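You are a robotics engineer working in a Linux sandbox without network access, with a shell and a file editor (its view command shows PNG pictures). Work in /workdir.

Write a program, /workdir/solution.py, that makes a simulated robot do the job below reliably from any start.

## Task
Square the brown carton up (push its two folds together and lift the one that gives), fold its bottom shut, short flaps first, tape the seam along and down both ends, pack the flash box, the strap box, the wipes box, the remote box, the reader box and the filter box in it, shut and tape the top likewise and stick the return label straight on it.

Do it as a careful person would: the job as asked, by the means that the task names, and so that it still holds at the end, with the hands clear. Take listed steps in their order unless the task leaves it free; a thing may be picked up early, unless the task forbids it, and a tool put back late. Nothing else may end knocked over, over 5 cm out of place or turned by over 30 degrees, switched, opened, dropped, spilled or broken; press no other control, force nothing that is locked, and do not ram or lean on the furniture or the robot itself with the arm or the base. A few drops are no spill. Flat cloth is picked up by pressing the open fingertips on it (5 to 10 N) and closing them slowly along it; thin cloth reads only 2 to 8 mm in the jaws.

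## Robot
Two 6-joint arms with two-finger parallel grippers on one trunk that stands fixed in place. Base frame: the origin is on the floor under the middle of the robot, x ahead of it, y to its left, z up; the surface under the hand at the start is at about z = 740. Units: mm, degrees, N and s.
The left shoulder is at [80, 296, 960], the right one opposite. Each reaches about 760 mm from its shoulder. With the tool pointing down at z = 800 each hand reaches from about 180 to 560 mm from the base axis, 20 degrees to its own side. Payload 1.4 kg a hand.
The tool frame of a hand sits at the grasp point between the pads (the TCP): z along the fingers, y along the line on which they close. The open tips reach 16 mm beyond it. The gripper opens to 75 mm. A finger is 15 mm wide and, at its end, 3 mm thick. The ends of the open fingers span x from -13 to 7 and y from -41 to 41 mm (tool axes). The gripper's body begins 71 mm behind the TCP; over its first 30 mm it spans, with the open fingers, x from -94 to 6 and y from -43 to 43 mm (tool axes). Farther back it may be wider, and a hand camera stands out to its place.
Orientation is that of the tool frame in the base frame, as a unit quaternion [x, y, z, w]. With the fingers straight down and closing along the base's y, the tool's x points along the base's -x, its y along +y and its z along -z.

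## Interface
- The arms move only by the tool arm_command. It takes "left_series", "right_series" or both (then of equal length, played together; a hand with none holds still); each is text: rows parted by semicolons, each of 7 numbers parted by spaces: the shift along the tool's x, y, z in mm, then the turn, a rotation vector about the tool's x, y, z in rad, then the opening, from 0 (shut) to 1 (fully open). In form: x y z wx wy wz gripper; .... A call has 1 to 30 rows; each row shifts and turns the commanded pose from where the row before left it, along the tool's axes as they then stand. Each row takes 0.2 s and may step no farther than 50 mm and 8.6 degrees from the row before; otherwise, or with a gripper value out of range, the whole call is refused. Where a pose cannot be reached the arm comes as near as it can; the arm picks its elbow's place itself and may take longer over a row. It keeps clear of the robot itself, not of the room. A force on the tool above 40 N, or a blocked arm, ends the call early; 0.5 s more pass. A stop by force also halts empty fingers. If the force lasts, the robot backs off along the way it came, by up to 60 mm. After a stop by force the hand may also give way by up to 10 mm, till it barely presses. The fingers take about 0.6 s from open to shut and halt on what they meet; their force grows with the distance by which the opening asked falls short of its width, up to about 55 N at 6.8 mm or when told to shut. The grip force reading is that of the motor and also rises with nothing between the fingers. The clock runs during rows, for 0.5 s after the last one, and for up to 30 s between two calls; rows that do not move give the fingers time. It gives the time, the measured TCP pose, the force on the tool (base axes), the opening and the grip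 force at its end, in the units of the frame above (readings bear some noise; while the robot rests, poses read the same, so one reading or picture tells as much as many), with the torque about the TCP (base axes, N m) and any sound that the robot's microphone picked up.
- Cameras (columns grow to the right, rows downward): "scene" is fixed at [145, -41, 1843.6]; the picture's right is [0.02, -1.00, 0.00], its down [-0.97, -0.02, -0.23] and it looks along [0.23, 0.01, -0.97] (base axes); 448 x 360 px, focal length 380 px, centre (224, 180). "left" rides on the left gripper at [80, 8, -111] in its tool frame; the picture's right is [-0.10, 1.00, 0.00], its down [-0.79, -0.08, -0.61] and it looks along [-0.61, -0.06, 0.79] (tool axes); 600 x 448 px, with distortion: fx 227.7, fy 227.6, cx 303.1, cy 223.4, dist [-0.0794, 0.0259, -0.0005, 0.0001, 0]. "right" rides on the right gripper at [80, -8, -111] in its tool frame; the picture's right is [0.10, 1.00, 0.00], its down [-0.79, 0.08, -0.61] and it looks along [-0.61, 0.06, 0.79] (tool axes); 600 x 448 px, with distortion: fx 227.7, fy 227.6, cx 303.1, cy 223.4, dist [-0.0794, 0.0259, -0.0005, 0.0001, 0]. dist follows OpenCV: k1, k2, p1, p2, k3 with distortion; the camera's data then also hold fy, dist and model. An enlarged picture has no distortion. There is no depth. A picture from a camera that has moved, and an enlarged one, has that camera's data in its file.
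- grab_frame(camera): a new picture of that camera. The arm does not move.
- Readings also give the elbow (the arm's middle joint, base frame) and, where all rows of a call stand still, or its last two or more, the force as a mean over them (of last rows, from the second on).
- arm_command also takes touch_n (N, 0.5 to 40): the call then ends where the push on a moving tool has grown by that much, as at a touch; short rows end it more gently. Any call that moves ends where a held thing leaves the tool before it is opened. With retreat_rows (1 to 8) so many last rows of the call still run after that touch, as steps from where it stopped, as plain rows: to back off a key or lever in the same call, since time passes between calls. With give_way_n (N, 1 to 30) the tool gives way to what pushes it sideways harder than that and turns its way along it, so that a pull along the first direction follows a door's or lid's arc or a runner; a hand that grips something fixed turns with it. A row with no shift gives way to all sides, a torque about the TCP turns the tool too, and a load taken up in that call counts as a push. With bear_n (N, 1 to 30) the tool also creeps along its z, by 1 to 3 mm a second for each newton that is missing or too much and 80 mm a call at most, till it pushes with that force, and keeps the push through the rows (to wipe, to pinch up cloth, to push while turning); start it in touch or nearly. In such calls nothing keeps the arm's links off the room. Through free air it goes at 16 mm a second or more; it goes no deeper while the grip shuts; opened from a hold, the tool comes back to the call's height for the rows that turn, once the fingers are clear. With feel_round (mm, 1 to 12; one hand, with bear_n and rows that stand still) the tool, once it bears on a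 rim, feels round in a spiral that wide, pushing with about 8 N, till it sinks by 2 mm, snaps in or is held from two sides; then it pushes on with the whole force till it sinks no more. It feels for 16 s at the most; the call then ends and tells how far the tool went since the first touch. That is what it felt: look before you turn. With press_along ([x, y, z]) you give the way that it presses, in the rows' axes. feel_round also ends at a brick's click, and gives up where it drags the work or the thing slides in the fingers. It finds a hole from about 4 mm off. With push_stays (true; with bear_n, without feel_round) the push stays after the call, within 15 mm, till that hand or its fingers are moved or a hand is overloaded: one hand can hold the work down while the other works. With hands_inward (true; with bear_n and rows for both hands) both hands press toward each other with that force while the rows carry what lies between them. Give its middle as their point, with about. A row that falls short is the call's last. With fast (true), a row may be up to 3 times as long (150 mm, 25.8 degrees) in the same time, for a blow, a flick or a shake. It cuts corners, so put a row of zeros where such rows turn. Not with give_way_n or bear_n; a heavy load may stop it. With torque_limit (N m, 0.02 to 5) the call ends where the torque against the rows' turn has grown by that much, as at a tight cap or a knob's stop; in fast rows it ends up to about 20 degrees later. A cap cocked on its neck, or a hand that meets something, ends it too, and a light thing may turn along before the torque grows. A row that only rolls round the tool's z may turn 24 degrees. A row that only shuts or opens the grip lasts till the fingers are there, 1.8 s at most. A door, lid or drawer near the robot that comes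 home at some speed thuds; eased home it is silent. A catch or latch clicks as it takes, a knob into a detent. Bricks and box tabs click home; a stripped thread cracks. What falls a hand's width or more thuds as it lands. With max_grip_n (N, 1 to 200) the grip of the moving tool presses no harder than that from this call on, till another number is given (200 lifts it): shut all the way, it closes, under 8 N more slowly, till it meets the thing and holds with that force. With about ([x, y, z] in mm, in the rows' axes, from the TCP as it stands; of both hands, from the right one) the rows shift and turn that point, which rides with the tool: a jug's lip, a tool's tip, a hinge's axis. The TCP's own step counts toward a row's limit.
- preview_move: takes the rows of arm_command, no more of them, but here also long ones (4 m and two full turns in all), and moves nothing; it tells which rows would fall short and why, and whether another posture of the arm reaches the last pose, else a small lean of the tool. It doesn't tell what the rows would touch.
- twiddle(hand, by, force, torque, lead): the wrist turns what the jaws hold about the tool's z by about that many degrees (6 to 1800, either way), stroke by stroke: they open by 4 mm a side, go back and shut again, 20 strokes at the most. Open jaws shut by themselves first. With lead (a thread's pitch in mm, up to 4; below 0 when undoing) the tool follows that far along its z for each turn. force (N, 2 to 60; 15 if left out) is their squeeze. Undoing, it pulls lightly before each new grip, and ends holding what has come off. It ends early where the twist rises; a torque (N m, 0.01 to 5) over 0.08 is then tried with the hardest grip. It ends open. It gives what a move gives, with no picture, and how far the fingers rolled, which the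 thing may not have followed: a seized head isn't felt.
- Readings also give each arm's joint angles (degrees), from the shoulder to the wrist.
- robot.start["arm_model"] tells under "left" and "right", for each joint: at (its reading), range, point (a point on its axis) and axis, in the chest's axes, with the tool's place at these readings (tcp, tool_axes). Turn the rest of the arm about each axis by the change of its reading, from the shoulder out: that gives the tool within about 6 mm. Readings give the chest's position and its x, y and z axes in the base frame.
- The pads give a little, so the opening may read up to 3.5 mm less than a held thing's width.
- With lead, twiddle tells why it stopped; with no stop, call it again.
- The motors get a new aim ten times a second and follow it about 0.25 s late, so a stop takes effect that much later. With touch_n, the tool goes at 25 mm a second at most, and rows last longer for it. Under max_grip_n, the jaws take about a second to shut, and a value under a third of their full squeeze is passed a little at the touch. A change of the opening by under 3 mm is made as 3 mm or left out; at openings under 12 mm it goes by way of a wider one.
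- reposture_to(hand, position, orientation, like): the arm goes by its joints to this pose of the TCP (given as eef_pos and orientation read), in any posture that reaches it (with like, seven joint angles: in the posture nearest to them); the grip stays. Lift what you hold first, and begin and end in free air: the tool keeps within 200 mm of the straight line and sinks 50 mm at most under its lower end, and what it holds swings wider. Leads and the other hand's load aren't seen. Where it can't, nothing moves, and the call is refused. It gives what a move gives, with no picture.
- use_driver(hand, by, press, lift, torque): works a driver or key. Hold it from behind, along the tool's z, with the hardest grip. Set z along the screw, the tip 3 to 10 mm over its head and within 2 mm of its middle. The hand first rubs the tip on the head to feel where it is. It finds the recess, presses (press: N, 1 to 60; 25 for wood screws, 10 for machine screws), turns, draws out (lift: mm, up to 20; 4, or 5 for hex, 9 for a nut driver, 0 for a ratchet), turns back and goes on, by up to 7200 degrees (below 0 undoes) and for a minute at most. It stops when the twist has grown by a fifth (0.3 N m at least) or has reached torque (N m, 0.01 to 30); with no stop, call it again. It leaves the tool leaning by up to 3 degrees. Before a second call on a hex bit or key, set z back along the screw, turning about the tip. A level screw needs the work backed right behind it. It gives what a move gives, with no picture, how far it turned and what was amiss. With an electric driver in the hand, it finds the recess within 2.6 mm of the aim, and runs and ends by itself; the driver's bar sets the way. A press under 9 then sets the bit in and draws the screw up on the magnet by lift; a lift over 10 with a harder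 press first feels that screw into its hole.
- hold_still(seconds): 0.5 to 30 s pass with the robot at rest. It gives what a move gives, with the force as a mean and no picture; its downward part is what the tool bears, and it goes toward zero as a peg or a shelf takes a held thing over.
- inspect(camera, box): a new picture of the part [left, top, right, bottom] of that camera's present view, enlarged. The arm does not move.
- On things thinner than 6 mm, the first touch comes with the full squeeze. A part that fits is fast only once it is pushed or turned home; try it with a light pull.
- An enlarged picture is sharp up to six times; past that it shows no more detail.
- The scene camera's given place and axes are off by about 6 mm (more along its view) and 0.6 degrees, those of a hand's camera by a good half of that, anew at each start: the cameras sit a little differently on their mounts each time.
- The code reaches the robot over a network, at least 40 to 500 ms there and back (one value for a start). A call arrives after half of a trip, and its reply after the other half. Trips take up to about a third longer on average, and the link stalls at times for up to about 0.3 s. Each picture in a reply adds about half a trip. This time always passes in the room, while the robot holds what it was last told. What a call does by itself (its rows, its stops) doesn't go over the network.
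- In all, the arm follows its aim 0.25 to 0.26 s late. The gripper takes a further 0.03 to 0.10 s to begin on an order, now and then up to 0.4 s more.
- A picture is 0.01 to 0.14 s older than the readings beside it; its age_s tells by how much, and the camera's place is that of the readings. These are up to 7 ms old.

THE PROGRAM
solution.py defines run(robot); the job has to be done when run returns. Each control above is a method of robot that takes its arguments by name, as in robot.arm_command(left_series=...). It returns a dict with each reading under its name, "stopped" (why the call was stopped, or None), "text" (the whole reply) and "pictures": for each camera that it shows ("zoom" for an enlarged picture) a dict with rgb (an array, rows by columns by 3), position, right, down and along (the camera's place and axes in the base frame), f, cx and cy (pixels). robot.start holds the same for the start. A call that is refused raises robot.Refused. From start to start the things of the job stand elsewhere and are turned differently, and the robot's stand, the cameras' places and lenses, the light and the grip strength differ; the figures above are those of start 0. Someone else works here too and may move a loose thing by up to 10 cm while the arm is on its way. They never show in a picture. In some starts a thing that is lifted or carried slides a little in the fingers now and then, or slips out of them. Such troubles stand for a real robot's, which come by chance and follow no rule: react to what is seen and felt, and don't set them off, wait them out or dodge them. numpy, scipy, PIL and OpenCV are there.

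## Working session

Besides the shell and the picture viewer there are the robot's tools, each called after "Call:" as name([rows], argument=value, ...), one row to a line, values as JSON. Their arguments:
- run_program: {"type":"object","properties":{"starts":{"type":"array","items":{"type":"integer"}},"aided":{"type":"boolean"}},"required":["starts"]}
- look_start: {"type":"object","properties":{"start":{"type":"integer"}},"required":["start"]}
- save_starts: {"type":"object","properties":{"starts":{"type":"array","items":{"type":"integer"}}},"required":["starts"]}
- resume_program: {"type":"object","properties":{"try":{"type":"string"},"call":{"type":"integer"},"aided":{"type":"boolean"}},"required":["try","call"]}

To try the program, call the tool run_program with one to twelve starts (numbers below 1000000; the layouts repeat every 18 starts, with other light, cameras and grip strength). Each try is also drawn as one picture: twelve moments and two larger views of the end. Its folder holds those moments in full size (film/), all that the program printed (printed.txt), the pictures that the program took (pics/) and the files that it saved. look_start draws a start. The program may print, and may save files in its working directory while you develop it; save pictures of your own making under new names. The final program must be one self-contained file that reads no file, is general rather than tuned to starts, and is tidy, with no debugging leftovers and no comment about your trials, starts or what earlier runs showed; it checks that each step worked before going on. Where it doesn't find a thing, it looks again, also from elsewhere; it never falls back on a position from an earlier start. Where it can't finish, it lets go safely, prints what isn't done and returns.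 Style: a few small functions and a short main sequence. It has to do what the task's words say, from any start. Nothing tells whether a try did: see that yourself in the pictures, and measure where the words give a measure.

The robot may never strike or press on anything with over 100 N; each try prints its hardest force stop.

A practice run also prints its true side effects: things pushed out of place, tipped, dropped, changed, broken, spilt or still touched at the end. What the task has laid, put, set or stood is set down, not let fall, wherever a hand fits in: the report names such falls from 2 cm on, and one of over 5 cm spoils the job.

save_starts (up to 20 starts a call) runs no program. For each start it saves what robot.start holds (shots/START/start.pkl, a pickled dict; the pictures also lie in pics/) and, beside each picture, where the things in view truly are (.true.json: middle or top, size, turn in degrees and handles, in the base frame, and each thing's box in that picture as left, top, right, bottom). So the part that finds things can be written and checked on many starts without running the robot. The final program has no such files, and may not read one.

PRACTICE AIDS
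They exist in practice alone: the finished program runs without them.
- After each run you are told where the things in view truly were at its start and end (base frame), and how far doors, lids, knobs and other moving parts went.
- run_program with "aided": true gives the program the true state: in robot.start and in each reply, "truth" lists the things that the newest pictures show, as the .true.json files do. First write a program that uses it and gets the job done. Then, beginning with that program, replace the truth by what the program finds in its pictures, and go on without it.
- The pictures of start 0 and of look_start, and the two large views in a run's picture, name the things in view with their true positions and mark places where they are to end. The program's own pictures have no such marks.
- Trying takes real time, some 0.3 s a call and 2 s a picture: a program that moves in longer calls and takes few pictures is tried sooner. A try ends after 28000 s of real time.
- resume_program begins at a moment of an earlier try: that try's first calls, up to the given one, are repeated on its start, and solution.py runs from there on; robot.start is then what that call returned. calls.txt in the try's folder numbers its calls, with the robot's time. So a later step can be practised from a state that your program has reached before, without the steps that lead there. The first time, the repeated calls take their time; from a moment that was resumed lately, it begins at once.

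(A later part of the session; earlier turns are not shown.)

```bash
cd /workdir; cat src/8_job.py
```

```text
# ---------------------------------------------------------------- the job

GUN_BALLS = vec((-40, 0, 0, 16), (0, 0, 0, 16), (105, 3, 0, 30), (105, 50, 0, 30), (155, 3, 0, 30), (155, 50, 0, 30),
                (195, -12, 0, 30), (228, -25, 0, 28))


def ease(lacks, usual, spreads):
    """The cost and the numbers that leave the least lacks and stray little from the usual ones."""
    if not len(usual):
        return 0, []
    found = least_squares(lambda u: np.r_[lacks(usual + u * spreads), u], np.zeros(len(usual)), max_nfev=15, ftol=.01)
    return found.cost, list(usual + found.x * spreads)


class Planner(Bench):
    """Suits plans to the arms' reach and to the room on the table, and carries them out."""

    def strain(self, phases, thing):
        """By how much each way of a plan for a thing falls short of the joints' limits and of room."""
        lacks = []
        for hand, arm in self.arms.items():
            ways = [way for phase in phases for way in phase.get(hand, ())]
            if ways:
                q = arm.solve(ways)
                lacks += [9 - slack(q - arm.offsets).ravel(),
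                          .4 * (8 - self.clearance(hand, q, ways[0].grip, (thing.name, *HANDS)))]
        return np.maximum(np.concatenate(lacks), 0)

    def crowding(self, thing, place):
        """By how much a thing at a place would overhang the table or come too near others."""
        grid = vec(*itertools.product(np.linspace(0, 1, 5), np.linspace(0, 1, 5), (0, 1)))
        points = place.world(np.vstack([low + grid * (vec(*high) - low) for low, high in thing.solids]))
        points[:, 2] = np.maximum(points[:, 2], TABLE + 5)
        gaps = [min(block.distance(points).min() for block in blocks) for name, blocks in self.blocks.items()
                if name not in (thing.name, 'table')]
        return np.maximum(np.r_[.4 * (10 - self.inset(points).min()), .6 * (25 - vec(*gaps))], 0)

    def choose(self, thing, plan, place):
        """The phases of a plan for a place, with the numbers that suit it best."""
        usual = plan.__defaults__ or ()
        return plan(place, *ease(lambda x: self.strain(plan(place, *x), thing), usual, np.full(len(usual), 10))[1])

    def station(self, thing, guesses, *plans):
        """A place for a thing, near one of the guesses, where there is room for it and for all these plans."""
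        def lacks(x):
            place, numbers = Place(*x[:3]), iter(x[3:])
            phases = [phase for plan in plans for phase in plan(place, *(next(numbers) for _ in plan.__defaults__ or ()))]
            return np.r_[self.strain(phases, thing), self.crowding(thing, place)]

        usual = [number for plan in plans for number in plan.__defaults__ or ()]
        starts = sorted(([*guess, *usual] for guess in guesses), key=lambda x: norm(lacks(x)))[:4]
        return Place(*min(ease(lacks, x, (60, 60, *np.full(len(x) - 2, 10))) for x in starts)[1][:3])

    def hover(self, phase):
        for hand in HANDS:
            if hand in phase:
                self.travel(hand, *phase[hand])

    def approach(self, thing, plan, free=HANDS):
        """Hovers where a plan begins until the thing is seen to stay where it was. Gives the other phases."""
        place = self.find(thing, free=free)
        phases = self.choose(thing, plan, place)
        for _ in range(4):
            self.hover(phases[0])
            hands = [hand for hand in HANDS if hand in phases[0]]
            place = self.find(thing, near=hands, free=free)
            phases = self.choose(thing, plan, place)
            if all(norm(self.arms[hand].aim.tcp - phases[0][hand][0].tcp) < 20 for hand in hands):
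                self.do(phases[0])
                return phases[1:]
        raise Failed(f'the {thing.name} does not stay where it is')

    def do(self, *phases):
        for phase in phases:
            if self.move(**phase):
                raise Failed('a hand was stopped')

    def withdraw(self, *hands):
        for hand in hands or HANDS:
            self.rest(hand, 1)


class Job(Planner):
    """The steps of the job."""

    def __init__(self, robot):
        super().__init__(robot)
        self.home = self.grasp = None

    def middle(self, x, yaw):
        """A place for the carton between the tray and the tape gun, at least x ahead."""
        return Place(max(x, self.places['table'].x + 90), (self.places['tray'].y + self.home.y) / 4, yaw)

    def prepare(self):
        self.calibrate()
        self.survey()
        for thing in TRAY, GUN, FEEDER, FLAT:
            self.find(thing)
        self.home = self.places[GUN.name]
        for box in BOXES:
            self.places[box.name] = self.places['tray']
            self.find(box)

    def square(self):
        low, start, arc, hold, leave, over, back = self.approach(FLAT, squaring)
        self.do(low)
        for hand in HANDS:
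            way, = low[hand]
            self.go(hand, way.but(-25 * Z), touch_n=4)
            rise = (self.arms[hand].point(way.at)[2] - TABLE) * Z
            for phase in start, arc:
                phase[hand] = [way.but(rise) for way in phase[hand]]
        self.do(start, arc, hold, leave, over)
        self.wait(2)
        self.do(back)
        self.note(lying(), self.places['carton'].moved(0, -SLIDE))
        self.withdraw()

    def tip(self, kind, thing, after, guess, pitch, *plans):
        """Turns the carton by a quarter, to a place that suits the next plans."""
        place = self.find(thing)
        end = self.station(after, [guess], lambda end, pitch=pitch: tipping(kind, place, end, pitch), *plans)
        self.do(*self.approach(thing, lambda place, pitch=pitch: tipping(kind, place, end, pitch)))
        self.note(after, end)
        self.withdraw()

    def fold_short_flaps(self, height, lower, deepest):
        down, fold, back = self.approach(carton(height, OPEN, lower),
                                         lambda place, ahead=20: short_flaps(place, height + 46.5, deepest, ahead))
        self.do(down, fold)
        self.wait(9)
        self.do(back)
        self.withdraw()

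    def swivel(self, hand, thing, guess, *plans):
        """Drags the carton by a long flap to a place that suits the next plans."""
        z = thing.solids[0][1][2] - 16
        place = self.find(thing)
        roomy = thing._replace(solids=[*thing.solids, ((0, -30, 0), (170, 30, 900))]) if hand == LEFT else thing
        end = self.station(roomy, [guess], lambda end, ahead=45: swivelling(hand, place, end, z, ahead), *plans)
        self.do(*self.approach(thing, lambda place, ahead=45: swivelling(hand, place, end, z, ahead)))
        self.note(thing, end)
        self.withdraw()

    def take_gun(self, plan, free=HANDS):
        down, shut, up = self.approach(GUN, plan, free)
        self.do(down)
        self.wait()
        place, way = self.places[GUN.name], down[RIGHT][0]
        p, R = self.right.pose()
        self.grasp = Grasp((place.local(p) - GUN_LEVEL * Z) * (1, 0, 1), place.R.T @ way.R @ rot(Y, rotvec(way.R.T @ R)[1]))
        self.do(shut)
        if not 12 < self.right.width < 28:
            raise Failed('the tape gun is not in the jaws')
        self.forget(GUN.name)
        middles = (GUN_BALLS[:, :3] - self.grasp.p) @ self.grasp.R
        self.right.load = Load(4.6, ((60, 10, 4) - self.grasp.p) @ self.grasp.R, np.c_[middles, GUN_BALLS[:, 3]])
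        self.do(up)

    def lay_gun(self, place):
        hover, down, _, _ = gun_pick(self.grasp, place)
        way, = down[RIGHT]
        self.travel(RIGHT, hover[RIGHT][0].but(grip=0))
        self.do(dict(step=10, right=[way.but(4 * Z, grip=0)]))
        self.right.load = Load()
        self.do(dict(right=[way.but(grip=0)]), down, hover)
        self.note(GUN, place)

    def turn_gun(self):
        """Lays the gun down so that it can be gripped from behind."""
        place = self.find(GUN)
        self.blocks['work'] = [Block(self.middle(400, 0), (-150, -170, 0), (150, 170, 790)),
                               Block(self.places['carton'], (-90, -255, 0), (20, 0, 790))]
        guesses = [Place(place.x + x, place.y + y, yaw).moved(-90) for x in (-50, 0, 50) for y in (-140, -70, 0)
                   for yaw in (-100, -80, 70, 90)]
        park = self.station(GUN, guesses, lambda park: gun_pick(FROM_BEHIND, park),
                            lambda park, ahead=10: gun_pick(from_front(ahead), park) + gun_pick(from_front(ahead), place))
        del self.blocks['work']
        self.move_gun(park)

    def move_gun(self, end):
        self.take_gun(lambda place, ahead=10: gun_pick(from_front(ahead), place) + gun_pick(from_front(ahead), end)[:0])
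        self.lay_gun(end)
        self.withdraw(RIGHT)

    def seal(self, height, lower, plan):
        """Folds the long flaps shut and tapes the seam."""
        self.do(*self.approach(carton(height, HALF_SHUT, lower), plan))
        shut = carton(height, SHUT, lower)
        self.note(shut, self.places['carton'])
        self.take_gun(lambda place: gun_pick(FROM_BEHIND, place), [RIGHT])
        park = self.places[GUN.name]
        place = self.find(shut, near=[LEFT], free=())
        hover, *phases = stroke(place, height + 52.5, self.grasp)
        self.hover(hover)
        self.do(*phases)
        self.withdraw(LEFT)
        self.lay_gun(park)
        self.withdraw(RIGHT)

    def pack(self, box, berth):
        open_carton = carton(UPRIGHT, OPEN, SHUT)
        down, shut, up = self.approach(box, lambda place, ahead=berth.take: box_pick(box, place, ahead))
        self.do(down, shut)
        if abs(self.left.width - box_size(box)[1]) > 6:
            raise Failed(f'the {box.name} is not in the jaws')
        self.forget(box.name)
        self.left.load = Load(1, 5 * Z, [(x, 0, 0, 22) for x in (-28, 0, 28)])
        self.do(up)
        z = self.places[box.name].R.T @ down[LEFT][0].R @ Z
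        hover, lower, let_go, back = box_drop(box, berth, self.find(open_carton, free=[RIGHT]), atan2(z[0], -z[2]))
        self.hover(hover)
        self.do(lower)
        self.wait()
        self.left.load = Load()
        self.do(let_go, back)

    def label(self):
        self.do(*self.approach(FEEDER, label_pick))
        shut = carton(UPRIGHT, SHUT, SHUT)
        phases = self.choose(shut, lambda place, pitch=28: label_stick(place, 0, pitch), self.find(shut, free=[LEFT]))
        self.hover(phases[0])
        self.do(*phases[1:-1])
        self.withdraw(RIGHT)
        self.do(phases[-1])
        self.withdraw()

    def stand_up(self):
        place = self.find(lying())
        if ease(lambda x: self.strain(tipping(STAND_UP, place, self.middle(330, -90), *x)[:3], lying()), [64], 5)[0] > 2:
            self.tip(CARRY, lying(), lying(), self.middle(400, 0), 25,
                     lambda place, pitch=64: tipping(STAND_UP, place, place.moved(yaw=-90), pitch)[:3])
        self.tip(STAND_UP, lying(), carton(UPSIDE_DOWN), self.middle(330, -90), 62,
                 lambda place, ahead=20: short_flaps(place, UPSIDE_DOWN + 46.5, {1: 138, -1: 138}, ahead))

    def shut_bottom(self):
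        self.fold_short_flaps(UPSIDE_DOWN, OPEN, {1: 138, -1: 138})

    def turn_bottom(self):
        self.swivel(LEFT, carton(UPSIDE_DOWN, HALF_SHUT), self.middle(450, -22), bottom_long_flaps,
                    lambda place: stroke(place, UPSIDE_DOWN + 52.5, FROM_BEHIND))

    def tape_bottom(self):
        self.seal(UPSIDE_DOWN, OPEN, bottom_long_flaps)

    def flip_once(self):
        self.tip(FIRST_FLIP, carton(UPSIDE_DOWN, SHUT), ON_END, self.middle(405, 0), 69,
                 lambda place, pitch=64: tipping(SECOND_FLIP, place, place, pitch))

    def flip_again(self):
        self.tip(SECOND_FLIP, ON_END, carton(UPRIGHT, OPEN, SHUT), self.middle(400, 0), 64,
                 lambda place: [phase for box, berth in zip(BOXES[:4], BERTHS) for phase in box_drop(box, berth, place, 20)[:2]])

    def pack_four(self):
        for box, berth in zip(BOXES[:4], BERTHS):
            self.pack(box, berth)
        self.withdraw()

    def pack_two(self):
        open_carton = carton(UPRIGHT, OPEN, SHUT)
        self.swivel(RIGHT, open_carton, self.middle(385, 90),
                    lambda place: box_drop(BOXES[4], BERTHS[4], place.moved(yaw=-180), 20),
                    lambda place, ahead=20: short_flaps(place.moved(yaw=-180), UPRIGHT + 46.5, {1: 100, -1: 145}, ahead))
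        self.note(open_carton, self.places['carton'].moved(yaw=-180))
        for box, berth in zip(BOXES[4:], BERTHS[4:]):
            self.pack(box, berth)
        self.withdraw()

    def shut_top(self):
        self.fold_short_flaps(UPRIGHT, SHUT, {1: 100, -1: 145})

    def turn_top(self):
        self.swivel(LEFT, carton(UPRIGHT, HALF_SHUT, SHUT), self.middle(450, -22), top_long_flaps,
                    lambda place: stroke(place, UPRIGHT + 52.5, FROM_BEHIND), lambda place, pitch=28: label_stick(place, 0, pitch))

    def tape_top(self):
        self.seal(UPRIGHT, SHUT, top_long_flaps)

    def return_gun(self):
        self.move_gun(self.home)


STEPS = ('prepare turn_gun square stand_up shut_bottom turn_bottom tape_bottom flip_once flip_again pack_four pack_two '
         'shut_top turn_top tape_top return_gun label').split()
```

```bash
cd /workdir; cat src/6_bench.py; cat src/4_things.py
```

```text
# ---------------------------------------------------------------- looking and planning

ROOM = corners((-500, -1500, TABLE), (1500, 1500, TABLE))


class Bench(Rig):
    """The robot at the table, with the places where it has last seen the things."""

    def __init__(self, robot):
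        super().__init__(robot)
        self.places, self.forms, self.views = {}, {}, []

    def note(self, thing, place):
        self.places[thing.name], self.forms[thing.name] = place, thing
        self.blocks[thing.name] = [Block(place, *solid) for solid in thing.solids]
        return place

    def forget(self, name):
        self.blocks.pop(name, None)

    def postures(self, hand, count=30000):
        """Random postures that hold the tool, pointing downward, over the table."""
        q = RANDOM.uniform((-75, -25, 35, -72, -72, -108), (75, 75, 155, 80, 72, 108), (count, 6))
        p, R = forward(q, self.arms[hand].base)
        q = q[(p[:, 0] > 240) & (p[:, 2] > 820) & (p[:, 2] < 1080) & (R[:, 2, 2] < -.1)]
        return q[self.clearance(hand, q, 75) > 22]

    def outlook(self, hand, point, side):
        """A posture in which a hand's camera sees a point from about this side, clear of the fingers."""
        q, lens = self.postures(hand), self.arms[hand].mounted
        p, R = forward(q, self.arms[hand].base)
        eye = p + R @ lens.position
        sight = np.einsum('nij,ni->nj', R, point - eye) / norm(point - eye)[:, None]
        cost = norm(eye - point - 330 * side / norm(side)) + 600 * np.maximum(norm(sight - (-.15, 0, .99)) - .2, 0)
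        return self.arms[hand].way(q[cost.argmin()], 75)

    def looks(self, points, near=(), free=()):
        """Ever more views of some points: as the arms stand, with the free ones drawn back, and from their cameras."""
        middle = points.mean(0)
        yield [self.view(points, camera) for camera in ('scene', *near)]
        for hand in free:
            self.rest(hand, 2)
        views = [self.view(points)]
        yield views
        for side in (-.2, 0, 1), (-.5, .5, 1), (-.5, -.5, 1):
            for hand in sorted(free, key=lambda hand: norm(SHOULDER[hand] - middle))[:1]:
                self.travel(hand, self.outlook(hand, middle, vec(*side)))
                views = views[:1] + [self.view(points, hand)]
                yield views

    def guesses(self, thing, view, near=ORIGIN, reach=np.inf):
        """Places on the table, clear of other things, where a view shows a patch of a thing's colour."""
        kinds, point, least = thing.clue
        others = [block for other in (GUN, FEEDER, LEAFLET) if other.name != thing.name
                  for block in self.blocks.get(other.name, ())]
        spots = [spot for spot in view.blobs(kinds, point[2], least)
                 if self.inset(spot) > 0 and norm(spot[:2] - near[:2]) < reach
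                 and all(block.distance(spot) > 0 for block in others)]
        return [Place(*spot[:2], yaw).moved(-point[0], -point[1]) for spot in spots[:6]
                for yaw in range(-90, thing.period - 90, 15)]

    def inset(self, points):
        """How far points lie inside the table's edge."""
        return -self.blocks['table'][0].distance(points * (1, 1, 0) + 370 * Z)

    def spot(self, forms, views, starts):
        """The form and place of a thing that agree best with these views, if they show it well."""
        found = [(form, search(views, form.shape, starts)) for form in forms if starts]
        found.sort(key=lambda hit: -sum(view.score(placed(hit[0].shape, *hit[1])) for view in views))
        for form, place in found[:1]:
            shape = placed(form.shape, *place)
            if any(view.seen(shape) > .5 and view.match(shape) > form.match for view in views):
                return form, place
        return None

    def find(self, *forms, near=(), free=HANDS):
        """Looks for a thing, in any of these forms, round its last place.

        near: hands whose cameras help from where they are; free: those that may be moved for a better look.
        """
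        name = forms[0].name
        last = self.places[name]
        points = np.vstack([points_of(placed(form.shape, *last)) for form in forms])
        self.views = [self.view(around(points, 30), camera) for camera in ('scene', *near)]
        found, further = self.spot(forms, self.views, [last]), self.looks(around(points, 130), near, free)
        if found and found[1].apart(last) > 30:
            found = None
        while not found:
            self.views = next(further, None)
            if not self.views:
                raise Failed(f'the {name} is not to be seen')
            guesses = [guess for view in self.views for guess in self.guesses(forms[0], view, last, 220)]
            found = self.spot(forms, self.views, [last, *guesses])
        return self.note(found[0], found[1].facing(last.yaw, found[0].period))

    def survey(self):
        """Finds the table and what lies on it in the scene camera's picture. Gives the things that it shows well."""
        view = self.view(ROOM)
        table = self.note(TOP, search([view], TOP.shape, [(x, y, 0) for x in (200, 300) for y in (0, 150)]))
        wood = view.lens.lift(np.argwhere(view.kinds.T == WOOD), TABLE)
        wood = table.local(wood[(self.inset(wood) > 0) & (wood[:, 0] < table.x + 250)])
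        self.blocks['table'][0] = Block(table, (0, np.percentile(wood[:, 1], .3), 0), (820, 620, TABLE))
        starts = [table.moved(x, y, yaw) for x in (410, 450, 490) for y in range(-100, 101, 50) for yaw in (-20, 0, 20)]
        leaflet = search([view], LEAFLET.shape, starts)
        self.note(LEAFLET, leaflet if 380 < table.local(leaflet.at(0, 0, 0))[0] < 540 else table.moved(390))
        shown = []
        for thing in TRAY, FLAT, GUN, FEEDER:
            found = self.spot([thing], [view], self.guesses(thing, view))
            if found:
                shown.append(thing)
                self.note(thing, found[1].facing(0, thing.period))
        return view, shown

    def finger_postures(self, hand, backdrop, count):
        """Postures, unlike each other, in which the scene camera shows both fingertips against a light ground."""
        light = cv2.blur(np.isin(backdrop.kinds, (WOOD, CARD, WHITE)).astype(np.float32), (15, 15)) > .9
        q, lens = self.postures(hand, 60000), backdrop.lens
        p, R = forward(q, self.arms[hand].base)
        tips = p[:, None] + vec((0, 40, 12), (0, -40, 12)) @ R.transpose(0, 2, 1)
        column, row = np.clip(lens.project(tips), 0, lens.size - 1).astype(int).T
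        sight = abs(np.einsum('nij,ni->nj', R, p - lens.position)) / norm(p - lens.position)[:, None]
        ahead = p + (R @ (-.3, 0, .95)) * (p[:, 2:] - TABLE) / np.maximum(-R[:, 2:] @ (-.3, 0, .95), .1)
        good = (light[row, column].all(0) & (np.minimum(row, column).min(0) > 10) & (sight[:, 1] < .6)
                & (sight[:, 2] < .8) & (p[:, 2] < 1000) & (REGION.distance(ahead) < -60) & (SIDE[hand] * p[:, 1] > -130))
        middles, radii = balls(q[good], self.arms[hand].base, 75)
        q = np.array([k for k, ends, m in zip(q[good], tips[good], middles)
                      if not hidden(lens.position, ends, m[:15], radii[:15] + 15).any()])
        if len(q) < count:
            raise Failed('the scene camera does not show the work place')
        chosen, weights = [q[0]], vec(2, 2, 1.5, 1, 1, .7)
        while len(chosen) < count:
            chosen.append(q[np.min([norm((q - k) * weights) for k in chosen], 0).argmax()])
        return chosen

    def finger_shots(self, hand, backdrop):
        arm, shots, chosen = self.arms[hand], [], self.finger_postures(hand, backdrop, 11)
        while chosen:
            q = chosen.pop(int(np.argmin([norm(k - arm.q) for k in chosen])))
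            self.travel(hand, arm.way(q, 75))
            for camera, points in ('scene', arm.point() + corners((-60,) * 3, (60,) * 3)), (hand, ROOM):
                view = self.view(points, camera, arms_too=True)
                shots.append(Shot(camera, hand, arm.joints() - arm.offsets, arm.width, view))
        self.rest(hand, 2)
        return shots

    def calibrate(self):
        """Shows the fingers to the scene camera and the table to the hands' cameras, and solves for their errors."""
        for hand in HANDS:
            self.rest(hand, 2)
        backdrop, things = self.survey()
        self.blocks['unknown'] = [Block(self.places['table'], (0, -620, 0), (820, 620, 815))]
        shots = [Shot('scene', None, None, 0, self.view(around(points_of(placed(t.shape, *self.places[t.name])), 40)))
                 for t in things]
        for attempt in range(2):
            shots += [shot for hand in HANDS for shot in self.finger_shots(hand, backdrop)]
            calibration = Calibration(shots, things, [self.places[thing.name] for thing in things])
            if calibration.solve() < 1.6:
                break
        self.scene_error, errors = calibration.split(calibration.errors)
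        for hand, arm in self.arms.items():
            arm.offsets, arm.mount, arm.base = errors[hand]
            arm.aim = Way(*arm.pose(), arm.aim.grip, ZERO, ZERO)
        del self.blocks['unknown']


# ---------------------------------------------------------------- the things of the job

NEUTRAL, COLOURED = (GREY, DARK, WHITE), (RED, GREEN, BLUE, YELLOW)
BROWN = paint([CARD, TAPE], either=[*COLOURED, DARK])
ROLLER = vec(238.5, -33.5, 0)  # in the gun's frame: x from the handle to the head, z across
GUN_LEVEL = 769
OPEN, HALF_SHUT, SHUT = (0, 0, 0, 0), (0, 85, 0, 85), (90, 90, 90, 90)

# shape and solids are in the thing's frame; clue: kinds of pixel, the point that they show and their least area;
# period: the turn after which it looks the same; match: how well a picture has to agree
Thing = namedtuple('Thing', 'name shape solids clue period match')


def drum(x, y, radius, half):
    return np.array([(x + radius * cos(a), y + radius * sin(a), z) for a in range(0, 360, 18) for z in (-half, half)])


def placed(shape, x, y, yaw):
    return posed(shape, vec(x, y, 0), rot(Z, yaw))


def box_thing(name, length, width, height, kinds):
    low, high = (-length / 2, -width / 2, 744), (length / 2, width / 2, 744 + height)
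    shape = [halo(vec(*low) - (12, 12, 0), vec(*high) + (12, 12, 0), kinds[:1]),
             (corners(low, high), paint(kinds, set(NEUTRAL) - set(kinds), COLOURED))]
    return Thing(name + ' box', shape, [(low, high)], (kinds, (0, 0, high[2]), 500), 90 if length == width else 180, .6)


def carton(height, upper=OPEN, lower=OPEN, R=np.eye(3), shear=90):
    """The carton with its middle at a height and with the axes R: x along the seam, z to the upper flaps.

    The flaps' angles count inward and are given for the left, near, right and far one.
    """
    across = vec(cos(shear), sin(shear), 0)
    ring = [x * X + y * across for x, y in ((110, 75), (-110, 75), (-110, -75), (110, -75))]
    parts = []
    for a, b, inward, *angles in zip(ring, np.roll(ring, -1, 0), (-Y, X, Y, -X), upper, lower):
        hinges = [np.array([end + side * 50.5 * Z - thick * inward for end in (a, b) for thick in (-1, 1.5)])
                  for side in (1, -1)]
        parts += [np.vstack(hinges)] + [np.vstack([hinge, hinge + 76 * (side * cos(angle) * Z + sin(angle) * inward)])
                                        for side, hinge, angle in zip((1, -1), hinges, angles)]
    shape = posed([(points, BROWN) for points in parts], height * Z, R)
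    low, high = points_of(shape).min(0), points_of(shape).max(0)
    return Thing('carton', [halo(low - (20, 20, 0), high + 20, [CARD]), (points_of(shape), 0 * BROWN), *shape],
                 [(low, high)], ((CARD,), (0, 0, height), 3000), 180, .7)


def points_of(shape):
    return np.vstack([points for points, _ in solid(shape)])


def lying(shear=90):
    """The open carton on a long wall, with its bottom flaps toward -x."""
    return carton(742 + 75 * sin(shear), R=vec((0, 0, -1), (-1, 0, 0), (0, 1, 0)), shear=shear)


GUN_SHAPE = [(drum(235, -32.5, 11.5, 27), paint([DARK], [TAPE, CARD, GREY])),
             (corners((-57, -9.5, -15), (70, 9.5, 15)), paint([RED])),
             (drum(131, 26, 54, 25), paint([TAPE, RED], [CARD]))]
GUN = Thing('tape gun', posed(GUN_SHAPE, GUN_LEVEL * Z, np.eye(3)),
            [((-57, -11, 0), (73, 11, 787)), ((77, -28, 0), (185, 80, 798)), ((170, -45, 0), (250, 20, 798))],
            ((TAPE,), (131, 26, 785), 500), 360, .65)
TRAY = Thing('tray', [(np.vstack([drum(x, y, 15, 6) for x in (-150, 150) for y in (-85, 85)]) + 746 * Z,
                       paint([TEAL], [*COLOURED, *NEUTRAL]))],
             [((-165, -100, 0), (165, 100, 753))], ((TEAL,), (0, 0, 746), 2000), 180, .55)
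FLAT = Thing('carton', [(corners((-127, -185, 742), (127, 185, 750)), BROWN)], [((-127, -185, 0), (127, 185, 753))],
             ((CARD,), (0, 0, 746), 3000), 180, .8)
FEEDER = Thing('label feeder', [(corners((-24, -59, 740), (84, 59, 811)), paint([DARK, GREY], [TEAL], [WHITE])),
                                (corners((-57, -38, 815), (57, 38, 815)), paint([WHITE], [GREY], [DARK]))],
               [((-57, -60, 0), (85, 60, 816))], ((WHITE,), (0, 0, 815), 1500), 360, .75)
LEAFLET = Thing('leaflet', [(np.array([(x, y, z) for x, z in ((0, 742), (134, 1005)) for y in (-210, 210)]),
                             paint([WHITE, CARD, TAPE], [GREY], [DARK])),
                            (corners((-40, -210, TABLE), (-2, 210, TABLE)), 3 * paint([], either=set(KINDS) - {WHITE}))],
                [((22 * k, -210, 0), (195, 210, 785 + 44 * k)) for k in range(6)], None, 360, .3)
TOP = Thing('table', [(corners((0, -620, TABLE), (820, 620, TABLE)),
                       paint([WOOD], [CARD, TAPE, TEAL, *COLOURED], [WHITE]))],
            [((0, -620, 0), (820, 620, TABLE)), ((520, -620, 0), (820, 620, 880))], None, 360, .4)
UPSIDE_DOWN, UPRIGHT = 866.5, 792.5  # heights of the carton's middle
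ON_END = carton(TABLE + 111, SHUT, OPEN, rot(Y, 90))._replace(period=360)
BOXES = [box_thing('flash', 88, 52, 40, (DARK, GREY)), box_thing('strap', 90, 44, 32, (RED,)),
         box_thing('wipes', 76, 48, 28, (GREEN,)), box_thing('remote', 74, 40, 26, (BLUE,)),
         box_thing('reader', 66, 42, 22, (WHITE, GREY)), box_thing('filter', 54, 54, 20, (YELLOW,))]


def fingers(width):
    sections = (16.5, (0, 6), 2.5), (13.5, (-4.5, 7), 3.8), (-15, (-29.6, 6.3), 10.8)
    one = np.array([(x, width / 2 + y, z) for z, ends, thick in sections for x in ends for y in (0, thick)])
    return [(one * vec(1, side, 1), paint([DARK, GREY])) for side in (1, -1)]


def search(views, shape, starts):
    """The best place for a shape that is found from any of these starts."""
    def model(*x):
        return placed(shape, *x)

    def lack(x):
        return -sum(view.score(model(*x)) for view in views)

    tries = [fit(views, model, start, (12, 12, 6), 1) for start in sorted(starts, key=lack)[:4]]
    return Place(*fit(views, model, min(tries, key=lack), (4, 4, 2), 3))


def around(points, margin):
    return corners(points.min(0) - vec(margin, margin, 0), points.max(0) + vec(margin, margin, 0))
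```

```bash
cd /workdir; cat dev/hooks.py; echo ------; cat dev/exp.py; echo ------; cat dev/exp_main.py; echo -----; cat solution.py; echo ----; cat tools/from tools/lg tools/sub.py; cat dev/cfg.json; cat dev/from
```

```text
"""development aids: logs, saved pictures, truth"""
import pickle,sys,glob,os,time,traceback,numpy as np,cv2
import sol
from sol import *
np.set_printoptions(precision=1,suppress=True,linewidth=250)
class G: n=0; t=0; truth={}; f=None; rig=None; cpu=0
def log(*a):
    if G.f is None: G.f=open('log.txt','w')
    print(' '.join(str(x) for x in a).replace('[ ','[').replace('  ',' ').replace('  ',' '),file=G.f,flush=True)
class Spy:
    def __init__(s,robot): s.robot=robot; s.start=robot.start; s.Refused=robot.Refused; s.note(robot.start)
    def note(s,r):
        G.t=r.get('t',G.t); G.last=r
        for t in r.get('truth',[]): G.truth[t['name']]=dict(t,n=G.n)
    def __getattr__(s,name):
        def f(**k):
            G.n+=1; r=getattr(s.robot,name)(**k); s.note(r); return r
        return f
def where():
    return '/'.join([f.name for f in traceback.extract_stack() if f.filename.endswith(('sol.py','exp.py')) and f.name not in('run','play','move','go','picture','view','note','looks','<listcomp>','attempt','<lambda>')][-3:])
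def state(rig,arms,extra=''):
    r=G.last; more={k:v for k,v in r.items() if not k.startswith(('left','right','chest','stop')) and k not in('t','text','pictures','truth')}
    more.update({k:v for k,v in r.items() if 'out of reach' in k})
    for a in arms:
        at=a.aim.at if a.aim.at.any() else TIP; p=a.point(at)
        log(f'#{G.n} t={G.t} {where()} {a.hand[0]} p{p} e{p-a.aim.tcp-a.aim.R@at} F{a.force} w{a.width} q{a.q.round().astype(int)}',(r.get('stopped') or '')[:70],more or '',extra); more=''
_play=Rig.play
def play(s,rows,options):
    for a in rows:
        q=a.solve([w for w,_ in rows[a]])-a.offsets; m=slack(q).min(-1)
        if m.min()<0: log('LIMIT',where(),a.hand,round(m.min()),q[m.argmin()])
    r=_play(s,rows,options); state(s,rows); return r
Rig.play=play
_pic=Rig.picture
def picture(s,points,camera):
    rgb,given=_pic(s,points,camera); G.rgb=rgb; return rgb,given
Rig.picture=picture
_view=Rig.view
def view_(s,points,camera='scene',**k):
    v=_view(s,points,camera,**k)
    pickle.dump(dict(png=cv2.imencode('.png',G.rgb)[1],kinds=cv2.imencode('.png',v.kinds)[1],lens=tuple(v.lens),raw=tuple(v.given),cam=camera,where=where(),truth=dict(G.truth),n=G.n,wood=s.wood[camera],
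        arms={h:dict(q=a.q,joints=a.joints(),width=a.width,reading=a.reading,held=a.load.balls,force=a.force) for h,a in s.arms.items()}),open(f'p{G.n:04d}_{camera}.pkl','wb'))
    return v
Rig.view=view_
def load(f):
    d=pickle.load(open(f,'rb')); d['rgb']=cv2.imdecode(d.pop('png'),1); d['lens']=Lens(*d['lens']); d['raw']=Lens(*d['raw'])
    if 'kinds' in d: d['v']=View(d['lens'],cv2.imdecode(d['kinds'],0),d['raw'])
    return d
TRUE={'tray':('loan tray',90),'carton':('brown carton',90),'tape gun':('red tape gun',0),'label feeder':('return label',90)}
def true_place(name):
    k,off=TRUE.get(name,(name,90)); t=G.truth.get(k)
    return t and Place(*(t['handles'][0] if 'gun' in k else t['centre'])[:2],t['yaw']+off).moved(0,-75*(name=='carton'))
_note=Bench.note
def note(s,thing,place):
    t=true_place(thing.name); d=None if t is None else vec(place.x-t.x,place.y-t.y,wrap(place.yaw-t.yaw,180))
    log(f'@{G.n} {where()} {thing.name}',vec(*place),'' if d is None else f'off{d}'); return _note(s,thing,place)
Bench.note=note
_solve=Calibration.solve
def solve(s):
    t=time.process_time(); r=_solve(s); x=s.errors
    log('CAL %.2f'%r,len(s.sightings),len(s.misses(x)),x[:6],x[6:12],x[12:15],x[18:21],x[21:27],x[27:30],x[33:36],'cpu %.0f'%(time.process_time()-t)); return r
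Calibration.solve=solve
def save(job,name):
    job.wait(); r=job.robot; job.robot=None
    pickle.dump(dict(job=job,n=G.n,truth=G.truth,name=name),open(f's_{name}.pk','wb')); job.robot=r; log(f'=== {name} call {G.n} t={G.t} cpu {time.process_time():.0f}')
def restore(robot):
    d=pickle.load(open(open('/workdir/dev/from').read().strip(),'rb')); job=d['job']; job.robot=robot; G.n=d['n']; G.truth=d['truth']
    for a in job.arms.values(): a.read(robot.start)
    return job,d['name']
def shots(run,start=None,cam='*'):
    fs=glob.glob(f'/workdir/runs/{run:03d}_start{"*" if start is None else start}/p[0-9]*_{cam}.pkl')
    return sorted((load(f) for f in fs),key=lambda d:d['n'])
def montage(ims,cols=4,h=300,out='m',names=None):
    ims=[cv2.resize(i,(int(i.shape[1]*h/i.shape[0]),h),interpolation=cv2.INTER_AREA if i.shape[0]>h else cv2.INTER_CUBIC) for i in ims]; w=max(i.shape[1] for i in ims)
    m=np.zeros((h*((len(ims)+cols-1)//cols),w*min(cols,len(ims)),3),'uint8')
    for k,i in enumerate(ims):
        m[k//cols*h:k//cols*h+h,k%cols*w:k%cols*w+i.shape[1]]=i
        if names: cv2.putText(m,str(names[k]),(k%cols*w+2,k//cols*h+12),0,.4,(0,255,255))
    cv2.imwrite(f'/workdir/pics/{out}.png',m[...,::-1])
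PAL=np.array([(255,0,255),(220,200,160),(140,90,50),(255,140,0),(0,130,130),(255,0,0),(0,200,0),(0,0,255),(255,255,0),(128,128,128),(0,0,0),(255,255,255)],'uint8')
def start(n): return pickle.load(open(f'/workdir/shots/{n}/start.pkl','rb'))
def draw(rgb,lens,shape,k=2):
    im=cv2.resize(rgb,None,fx=k,fy=k,interpolation=cv2.INTER_CUBIC)
    for p,_ in shape: cv2.polylines(im,[cv2.convexHull((lens.project(p)*16*k-8).astype(np.int32))],True,(0,255,255),1,cv2.LINE_AA,4)
    return im
def truth_line():
    T={k:v for k,v in G.truth.items() if v['n']>G.n-4}
    s=' '.join(''.join(w[0] for w in k.split()[2:])+'=%.0f'%v['now'] for k,v in sorted(T.items()) if 'now' in v)
    c=T.get('brown carton'); i=T.get('brown carton inside')
    return s+(f" front{vec(*c['centre'])} {c['yaw']} tilt {c['tilt']}" if c else '')+(f" in{vec(*i['top'])}" if i else '')
def note2(s,thing,place):
    if thing.name!='carton' or thing is FLAT: return note(s,thing,place)
    log(f'@{G.n} {where()} carton',vec(*place),truth_line() if 'find' in where() else ''); return _note(s,thing,place)
Bench.note=note2
_spot=Bench.spot
def spot(s,forms,views,starts):
    r=_spot(s,forms,views,starts)
    if starts and not r:
        p=search(views,forms[0].shape,starts); sh=placed(forms[0].shape,*p); log(f'?{G.n} {where()} {forms[0].name} rejected',vec(*p),['%.2f/%.2f'%(v.seen(sh),v.match(sh)) for v in views])
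    return r
Bench.spot=spot

def peek(job,tag=''):
    job.robot.grab_frame(camera='scene'); log('>>',tag,truth_line())
def resumed(run,st,name):
    f=f'/workdir/runs/{run:03d}_start{st}/s_{name}.pk'; open('/workdir/dev/from','w').write(f); print(f'{run:03d}_start{st}',pickle.load(open(f,'rb'))['n'])
------
from hooks import *
def run(robot):
    job,name=restore(robot)
    job.places['carton']=job.places['carton'].moved(0,-75)
    low, start, arc, hold, leave, over, back = job.approach(FLAT, lambda p,a=-28,b=36,c=10,d=40,e=26: squaring(p.moved(0,75),a,b,c,d,e))
    flat=job.places['carton'].moved(0,75); job.do(low)
    def rep(tag): peek(job,tag); log('   L',flat.local(job.left.point()),job.left.force@flat.R,'R',flat.local(job.right.point(vec(-2,-19,17))),job.right.force@flat.R)
    log(flat.R.T@low['right'][0].R)
    for hand in HANDS:
        way, = low[hand]
        job.go(hand, way.but(-25 * Z), touch_n=4)
        rise = (job.arms[hand].point(way.at)[2] - TABLE) * Z; log(hand,rise)
        for phase in start, arc:
            phase[hand] = [way.but(rise) for way in phase[hand]]
    job.do(start); rep('start')
    l,r=start['left'][-1],start['right'][-1]; D=flat.R@Y
    for F,up in((10,0),(15,0),(19,0),(23,0),(27,0),(27,8),(20,20),(10,50)):
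        job.do(dict(step=6,left=[l.but(force=-F*D-3*Z)],right=[r.but(up*Z+(3+up*up/300)*D,force=F*D)])); rep((F,up))
------
from hooks import *
import json
def run(robot):
    cfg=json.load(open('/workdir/dev/cfg.json'))
    if robot.start['t']>0: job,name=restore(robot); steps=STEPS[STEPS.index(name)+1:]
    else: job=Job(robot); steps=STEPS
    for name in steps:
        getattr(job,name)(); save(job,name)
        if name==cfg['until']: break
-----
import sys, traceback; sys.path.insert(0,'/workdir/dev')
import hooks, exp
def run(robot):
    try: exp.run(hooks.Spy(robot))
    except Exception: hooks.log(traceback.format_exc()[-900:])
----
#!/bin/bash
cd /workdir/dev; python3 -c "from hooks import *; resumed($1,$2,'$3')"
#!/bin/bash
# lg run start [from-pattern] [lines]
sed 's/  */ /g; s/\[ /[/g; s/ \]/]/g' /workdir/runs/$(printf %03d $1)_start$2/log.txt | sed -n "/${3:-.}/,\$p" | grep -vE "${V:-travel|^ }" | cut -c1-${W:-200} | head -${4:-40}
import glob,subprocess
def sub(*pairs):
    """replace text in whichever source file holds it"""
    for a,b in pairs:
        fs=[f for f in glob.glob('/workdir/src/*.py') if a in open(f).read()]
        assert len(fs)==1,(fs,a)
        s=open(fs[0]).read(); open(fs[0],'w').write(s.replace(a,b))
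    subprocess.run('/workdir/tools/build')
def fn(name,text):
    """replace the function or method of this name"""
    import re
    hits=[(f,m) for f in glob.glob('/workdir/src/*.py') for m in re.finditer(r'^( *)(def|class) %s\b'%name,open(f).read(),re.M)]
    ind=len(text.lstrip('\n'))-len(text.lstrip('\n').lstrip(' ')) if text else None
    if len(hits)>1: hits=[h for h in hits if len(h[1][1])==ind]
    assert len(hits)==1,(name,hits)
    f,m=hits[0]; s=open(f).read(); e=re.compile(r'\n+(?= {0,%d}[^ \n])'%len(m[1])).search(s,m.end()); end=e.start() if e else len(s.rstrip('\n'))
    open(f,'w').write(s[:m.start()]+text.strip('\n')+s[end:] if text else s[:m.start()]+s[end:].lstrip('\n'))
    subprocess.run('/workdir/tools/build')
{"until":"tape_bottom"}
/workdir/runs/093_start11/s_turn_gun.pk
```

```bash
cd /workdir; cat src/3_see.py; cat dev/feas.py
```

```text
# ---------------------------------------------------------------- seeing

class Lens(namedtuple('Lens', 'position axes f centre size')):
    """A pinhole camera; the columns of axes are the picture's right, its down and the line of sight."""

    @staticmethod
    def of(picture, tool=None):
        """A picture's lens, in the base frame or in that of a tool with this pose."""
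        axes = np.column_stack([picture['right'], picture['down'], picture['along']])
        lens = Lens(vec(*picture['position']), Rotation.from_matrix(axes).as_matrix(), picture['f'],
                    vec(picture['cx'], picture['cy']), vec(*picture['rgb'].shape[1::-1]))
        return lens.carried(-tool[0] @ tool[1], tool[1].T) if tool else lens

    def depth(self, points):
        return (points - self.position) @ self.axes[:, 2]

    def project(self, points):
        local = (points - self.position) @ self.axes
        return self.centre + self.f * local[..., :2] / np.maximum(local[..., 2:], 20)

    def lift(self, pixels, height):
        """The points at a height that are seen at these pixels."""
        flat = (np.asarray(pixels) - self.centre) / self.f
        rays = flat @ self.axes[:, :2].T + self.axes[:, 2]
        return self.position + rays * (height - self.position[2]) / rays[..., 2:]

    def carried(self, p, R):
        return self._replace(position=p + R @ self.position, axes=R @ self.axes)

    def nudged(self, error):
        return self._replace(position=self.position + error[:3], axes=turned(error[3:]) @ self.axes)


def hidden(eye, points, middles, radii):
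    """Tells for each point whether one of the balls lies between it and the eye."""
    rays = points - eye
    far = norm(rays)[..., None]
    along = np.clip((rays / far) @ (middles - eye).T, 0, far)
    return (norm(eye + along[..., None] * (rays / far)[..., None, :] - middles) < radii).any(-1)



UNSEEN, WOOD, CARD, TAPE, TEAL, RED, GREEN, BLUE, YELLOW, GREY, DARK, WHITE = KINDS = range(12)
TINTS = [(WOOD, 0, 0), (CARD, .12, .15), (TAPE, .28, .42), (TAPE, .36, .8), (TEAL, -.4, -.14), (TEAL, -.27, -.14),
         (RED, .42, -.12), (RED, .8, -.05), (GREEN, -.6, .2), (GREEN, -.3, .05), (BLUE, -.6, -.65), (BLUE, -.28, -.4),
         (YELLOW, .1, 1.1), (YELLOW, .03, .6), (GREY, -.08, -.16)]  # log red/green, log green/blue, against the table's
SHADES = {WOOD: 0, CARD: -.45, TEAL: -.8}  # log brightness against the table's


def tones(rgb):
    """Log brightness and tint of each pixel."""
    logs = np.log(cv2.GaussianBlur(rgb.astype(np.float32), (0, 0), .8) + 3)
    return logs.mean(-1), -np.diff(logs, axis=-1)


def table_pixels(lens):
    """Tells which pixels show the middle of the table, or what lies on it."""
    points = lens.lift(np.indices(lens.size.astype(int)).T + .5, TABLE)
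    return (lens.depth(points) > 0) & (abs(points[..., :2] - (580, 50)) < (230, 520)).all(-1)


def wood_tint(rgb, lens):
    """The table's tint in a camera: the commonest one round that of pale wood."""
    tints, middle = tones(rgb)[1][table_pixels(lens)], vec(.09, .18)
    for reach in (.15, .1, .06, .06, .04, .04):
        middle = np.median(tints[norm(tints - middle) < reach], 0)
    return middle


def sort_pixels(rgb, lens, wood):
    """The kind of stuff that each pixel shows."""
    light, tint = tones(rgb)
    known = np.array(TINTS, np.float32)
    kinds = known[norm(tint[..., None, :] - (known[:, 1:] + wood)).argmin(-1), 0].astype(np.uint8)
    for region in (table_pixels(lens), True):
        levels = np.concatenate([light[region & (kinds == kind)] - shade for kind, shade in SHADES.items()])
        if len(levels) > 10000:
            break
    light = light - np.percentile(levels if len(levels) else light, 65)
    kinds[(kinds == GREY) & (light > -.3)] = WHITE
    kinds[np.isin(kinds, (GREY, WOOD)) & (light < -.8) | (kinds == TEAL) & (light < -1.5)] = DARK
    return kinds


def blank(kinds, lens, middles, radii):
    """Marks as unseen what may be one of these balls."""
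    cover = np.zeros_like(kinds)
    for middle, radius in zip(middles, radii):
        if lens.depth(middle) > radius:
            size = lens.f * (radius / lens.depth(middle) + .012)
            cv2.circle(cover, lens.project(middle).astype(int).tolist(), int(size), 1, -1)
    kinds[(cover > 0) & np.isin(kinds, (GREY, DARK, WHITE))] = UNSEEN


def paint(own, also=(), either=()):
    """What each kind of pixel counts for a part that covers it."""
    worth = np.full(len(KINDS), -1.)
    worth[[UNSEEN, *either]], worth[list(also)], worth[list(own)] = 0, .4, 1
    return worth


def solid(shape):
    """The parts of a shape that stand for stuff, and not for empty room round it."""
    return [(points, worth) for points, worth in shape if worth.max() > 0]


def halo(low, high, kinds):
    """A part for room that has to be empty of these kinds."""
    return corners(low, high), paint([], either=set(KINDS) - set(kinds))


def posed(shape, p, R):
    return [(p + points @ R.T, worth) for points, worth in shape]


class View(namedtuple('View', 'lens kinds given')):
    """A sorted picture. A shape is a list of convex parts (points, paint), of which the later ones hide the earlier."""

    def drawn(self, shape):
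        canvas = np.zeros_like(self.kinds)
        for number, (points, _) in enumerate(shape, 1):
            outline = cv2.convexHull((16 * self.lens.project(points) - 8).astype(np.int32))
            cv2.fillConvexPoly(canvas, outline, number, shift=4)
        return canvas

    def areas(self, shape):
        """The area, in square mm, of each kind of stuff that each part covers."""
        bins = [len(shape) + 1, len(KINDS)]
        counts = cv2.calcHist([self.drawn(shape), self.kinds], [0, 1], None, bins, [0, bins[0], 0, bins[1]])[1:]
        return counts * (self.lens.depth(shape[0][0].mean(0)) / self.lens.f) ** 2

    def score(self, shape):
        return (self.areas(shape) * [worth for _, worth in shape]).sum()

    def match(self, shape):
        """How well the visible part of a shape agrees with the picture, from -1 to 1."""
        return self.score(shape) / (self.areas(solid(shape))[:, 1:].sum() + 20)

    def seen(self, shape):
        """The share of a shape that is neither hidden nor outside the picture."""
        lens, shape = self.lens, solid(shape)
        wide = self._replace(lens=lens._replace(f=lens.f / 4, centre=(lens.centre + 1.5 * lens.size) / 4))
        return min(((self.drawn(shape) > 0) & (self.kinds > 0)).sum() / (16 * (wide.drawn(shape) > 0).sum() + 1), 1)

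    def marks(self, shape, pose, reach):
        """Rows of a point on a shape's outline, the pixel near it that shows this edge, and the edge's normal."""
        canvas, rows = self.drawn(posed(shape, *pose)), []
        for points, worth in shape:
            pixels = self.lens.project(pose[0] + points @ pose[1].T)
            ring = cv2.convexHull(pixels.astype(np.float32), returnPoints=False)[:, 0]
            for a, b in zip(ring, np.roll(ring, -1)):
                count, line = int(min(norm(points[b] - points[a]) / 2.5, 6) + .5), pixels[b] - pixels[a]
                for u in (np.arange(count) + .5) / max(count, 1):
                    at, normal = points[a] + u * (points[b] - points[a]), vec(line[1], -line[0]) / (norm(line) + 1e-9)
                    pixel = self.edge(pose[0] + pose[1] @ at, normal, worth, reach, canvas)
                    rows += [] if pixel is None else [(*at, *pixel, *normal)]
        return np.array(rows)

    def edge(self, point, normal, worth, reach, canvas):
        """The pixel within reach of a point, along the normal, where a part ends against a light ground."""
        span = int(reach * self.lens.f / max(self.lens.depth(point), 60)) + 4
        pixels = self.lens.project(point) + np.arange(-span, span, .5)[:, None] * normal
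        if self.lens.depth(point) < 60 or (pixels < 0).any() or (pixels >= self.lens.size).any():
            return None
        column, row = pixels.astype(int).T
        kinds = self.kinds[row, column]
        inside, outside = worth[kinds] == 1, (worth[kinds] < 0) & (kinds != DARK) & (kinds != GREY)
        gain = np.cumsum(1. * inside - outside)
        best = np.flatnonzero(gain == gain.max())
        k = int(best.mean())
        if canvas[row[2 * span + 6], column[2 * span + 6]] or np.ptp(best) > 4 or not 5 < k < len(gain) - 6:
            return None
        clean = inside[max(k - 10, 0):k - 1].mean() > .8 and outside[k + 2:k + 12].mean() > .8
        return pixels[k] + normal / 4 if clean else None

    def blobs(self, kinds, height, least):
        """Where the patches of these kinds lie that are larger than least, if they are at this height."""
        _, _, stats, middles = cv2.connectedComponentsWithStats(np.isin(self.kinds, kinds).astype(np.uint8))
        points = self.lens.lift(middles[1:] + .5, height)
        areas = stats[1:, cv2.CC_STAT_AREA] * (norm(points - self.lens.position) / self.lens.f) ** 2
        return [points[k] for k in np.argsort(-areas) if areas[k] > least and REGION.distance(points[k]) < 0]


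REGION = Block(ORIGIN, (160, -800, 0), (720, 800, 2000))


def climb(worth, start, steps, halvings=4):
    """Seeks the numbers for which worth is greatest, by steps that grow ever shorter."""
    x, moves = vec(*start), np.diag(vec(*steps))
    best = worth(x)
    for _ in range(halvings + 1):
        for _ in range(12):
            before = x
            for move in (*moves, *-moves, None):
                trial = x + (x - before if move is None else move)
                if (value := worth(trial)) > best:
                    x, best = trial, value
            if x is before:
                break
        moves = moves / 2
    return x


def fit(views, model, start, steps, halvings=4, spread=np.inf):
    """The model's numbers that agree best with the views; spread tells how far they should stray from start."""
    def worth(x):
        shape = model(*x)
        return sum(view.score(shape) for view in views) - 30 * (((x - start) / spread) ** 2).sum()

    return climb(worth, start, steps, halvings)
"""plans the whole job on ideal arms for the known layouts"""
import sys; from hooks import *
T="""210,-80|425,270,0|400,5,0|336,-388,10|474,-510,0|635,-70,0; 180,24|397,374,-4|300,104,33|283,-233,5|478,-452,-3|634,55,-9; 220,-32|405,314,1|422,66,-22|317,-346,17|491,-486,-9|655,25,-14; 310,138|548,436,185|500,205,0|436,-188,10|574,-310,0|740,135,0; 305,-10|495,295,3|455,44,17|422,-310,5|555,-468,-9|765,20,-20; 175,-24|390,325,0|319,81,20|308,-333,15|447,-473,-14|615,2,-9; 262,-65|497,240,-4|424,-20,-9|400,-368,0|552,-544,-4|758,-2,-6; 258,96|447,425,13|409,137,1|373,-230,13|538,-394,0|753,105,1; 255,38|490,368,-3|405,108,-7|365,-275,12|484,-455,0|712,44,3; 352,-15|572,312,2|542,69,-15|488,-321,6|607,-470,6|840,12,-19; 250,130|465,470,0|409,175,19|423,-196,24|575,-355,-26|742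,140,-9; 312,129|525,467,0|514,215,22|424,-158,7|620,-322,2|795,176,-10; 256,-4|480,325,0|397,62,19|415,-324,14|562,-472,-21|746,49,-12; 210,40|410,382,0|394,127,-3|334,-270,8|518,-456,34|688,30,0; 315,-14|530,324,0|535,66,-3|413,-319,10|620,-481,7|770,-38,10; 165,34|383,372,-2|391,107,-9|300,-280,10|363,-448,9|655,55,13; 275,-24|470,315,4|500,48,-2|403,-330,4|540,-486,18|710,-29,7; 208,74|421,418,4|371,156,-4|338,-237,11|423,-415,23|657,94,7"""
LAY=[[Place(*(list(map(float,p.split(',')))+[0])[:3]) for p in l.split('|')] for l in T.split(';')]
for l in LAY: l[2]=l[2].moved(0,-75)
OFF=[(105,44),(105,-46),(-100,44),(-108,-46),(-5,-46),(0,44)]
class Fake:
    Refused=ValueError
    def __init__(s,st): s.start=st; s.p={h:Arm(h,st).reading for h in HANDS}; s.g={h:75 for h in HANDS}; s.t=0
    def read(s):
        r=dict(t=round(s.t,1),stopped=None)
        for h,(p,R) in s.p.items():
            q=inverse(p,R,SHOULDER[h]); k=SIDE[h]; r.update({h+'_eef_pos':list(p),h+'_orientation':Rotation.from_matrix(R).as_quat(),h+'_joint angles':[-k*q[0],q[1],0,q[2],q[3],90-k*q[4],-k*q[5]],h+'_wrist_force':[0,0,0.],h+'_gripper_width':max(s.g[h],s.hold if h==s.hand else 0),h+'_grip_force':0})
        return r
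    hold=0; hand=None
    def arm_command(s,**k):
        for h in s.p:
            for row in k.get(h+'_series','').split(';'):
                if not row: continue
                v=vec(*row.split()); p,R=s.p[h]; s.p[h]=(p+R@v[:3],R@Rotation.from_rotvec(v[3:6]).as_matrix()); s.g[h]=75*v[6]
                assert norm(v[:3])<=50 and np.degrees(norm(v[3:6]))<=8.6,('LONG ROW',h,v)
        s.t+=.8+.2*(max(k.get(h+'_series','').count(';') for h in HANDS)+1); return s.read()
    def hold_still(s,seconds): s.t+=seconds; return s.read()
class Dry(Job):
    def calibrate(s): pass
    def survey(s):
        for t,p in zip((TOP,TRAY,FLAT,GUN,FEEDER,LEAFLET),s.lay): s.note(t,p)
    def find(s,*forms,**k):
        t=forms[0]; p=s.places[t.name]
        if 'box' in t.name: p=s.lay[1].moved(*OFF[[b.name for b in BOXES].index(t.name)]).facing(0); s.robot.robot.hold,s.robot.robot.hand=box_size(t)[1],LEFT
        if 'gun' in t.name: s.robot.robot.hold,s.robot.robot.hand=19,RIGHT
        return s.note(t,p)
    def do(s,*phases):
        for p in phases:
            for h,a in s.arms.items():
                if h in p:
                    q=a.solve(p[h]); sl=slack(q).min(-1); cl={n:s.clearance(h,q,p[h][0].grip,[m for m in [*s.blocks,*HANDS] if m!=n]).min() for n in [*s.blocks,*HANDS] if n!=h and n!='carton' and not(n.endswith(' box') and 'pack' in where()) and not(n=='tape gun' and 'gun' in where())}
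                    if sl.min()<s.worst.get(h,(5,))[0]: k=q[sl.argmin()]; s.worst[h]=(round(sl.min()),'j%d'%np.minimum(k-LOWER,UPPER-k).argmin())
                    n=min(cl,key=cl.get)
                    if cl[n]<s.worst.get(h+"c",(-2,))[0] and not(name=="label" and n in HANDS) and not(n=='table' and a.load.weight>2): s.worst[h+'c']=(round(cl[n]),n)
            super().do(p)
if __name__=='__main__':
  os.makedirs('/tmp/dry',exist_ok=True); os.chdir('/tmp/dry')
  for n in map(int,sys.argv[1:]):
    f=Fake(start(0)); j=Dry(Spy(f)); j.lay=LAY[n]; out=[]; t0=time.process_time()
    for name in STEPS:
        j.worst={}
        try: getattr(j,name)()
        except Failed as e: out.append(f'{name} FAILED {e}'); break
        p=j.places['tape gun' if name=='turn_gun' else 'carton']
        if j.worst or name in('stand_up','turn_bottom','turn_gun','flip_again','turn_top'): out.append(name+' %.0f,%.0f,%.0f'%p+''.join(f' !{h[0]}:{a},{b}' for h,(a,b) in j.worst.items()))
    print(n,'t%.0f cpu%.0f'%(f.t,time.process_time()-t0),'; '.join(out),flush=True)
```

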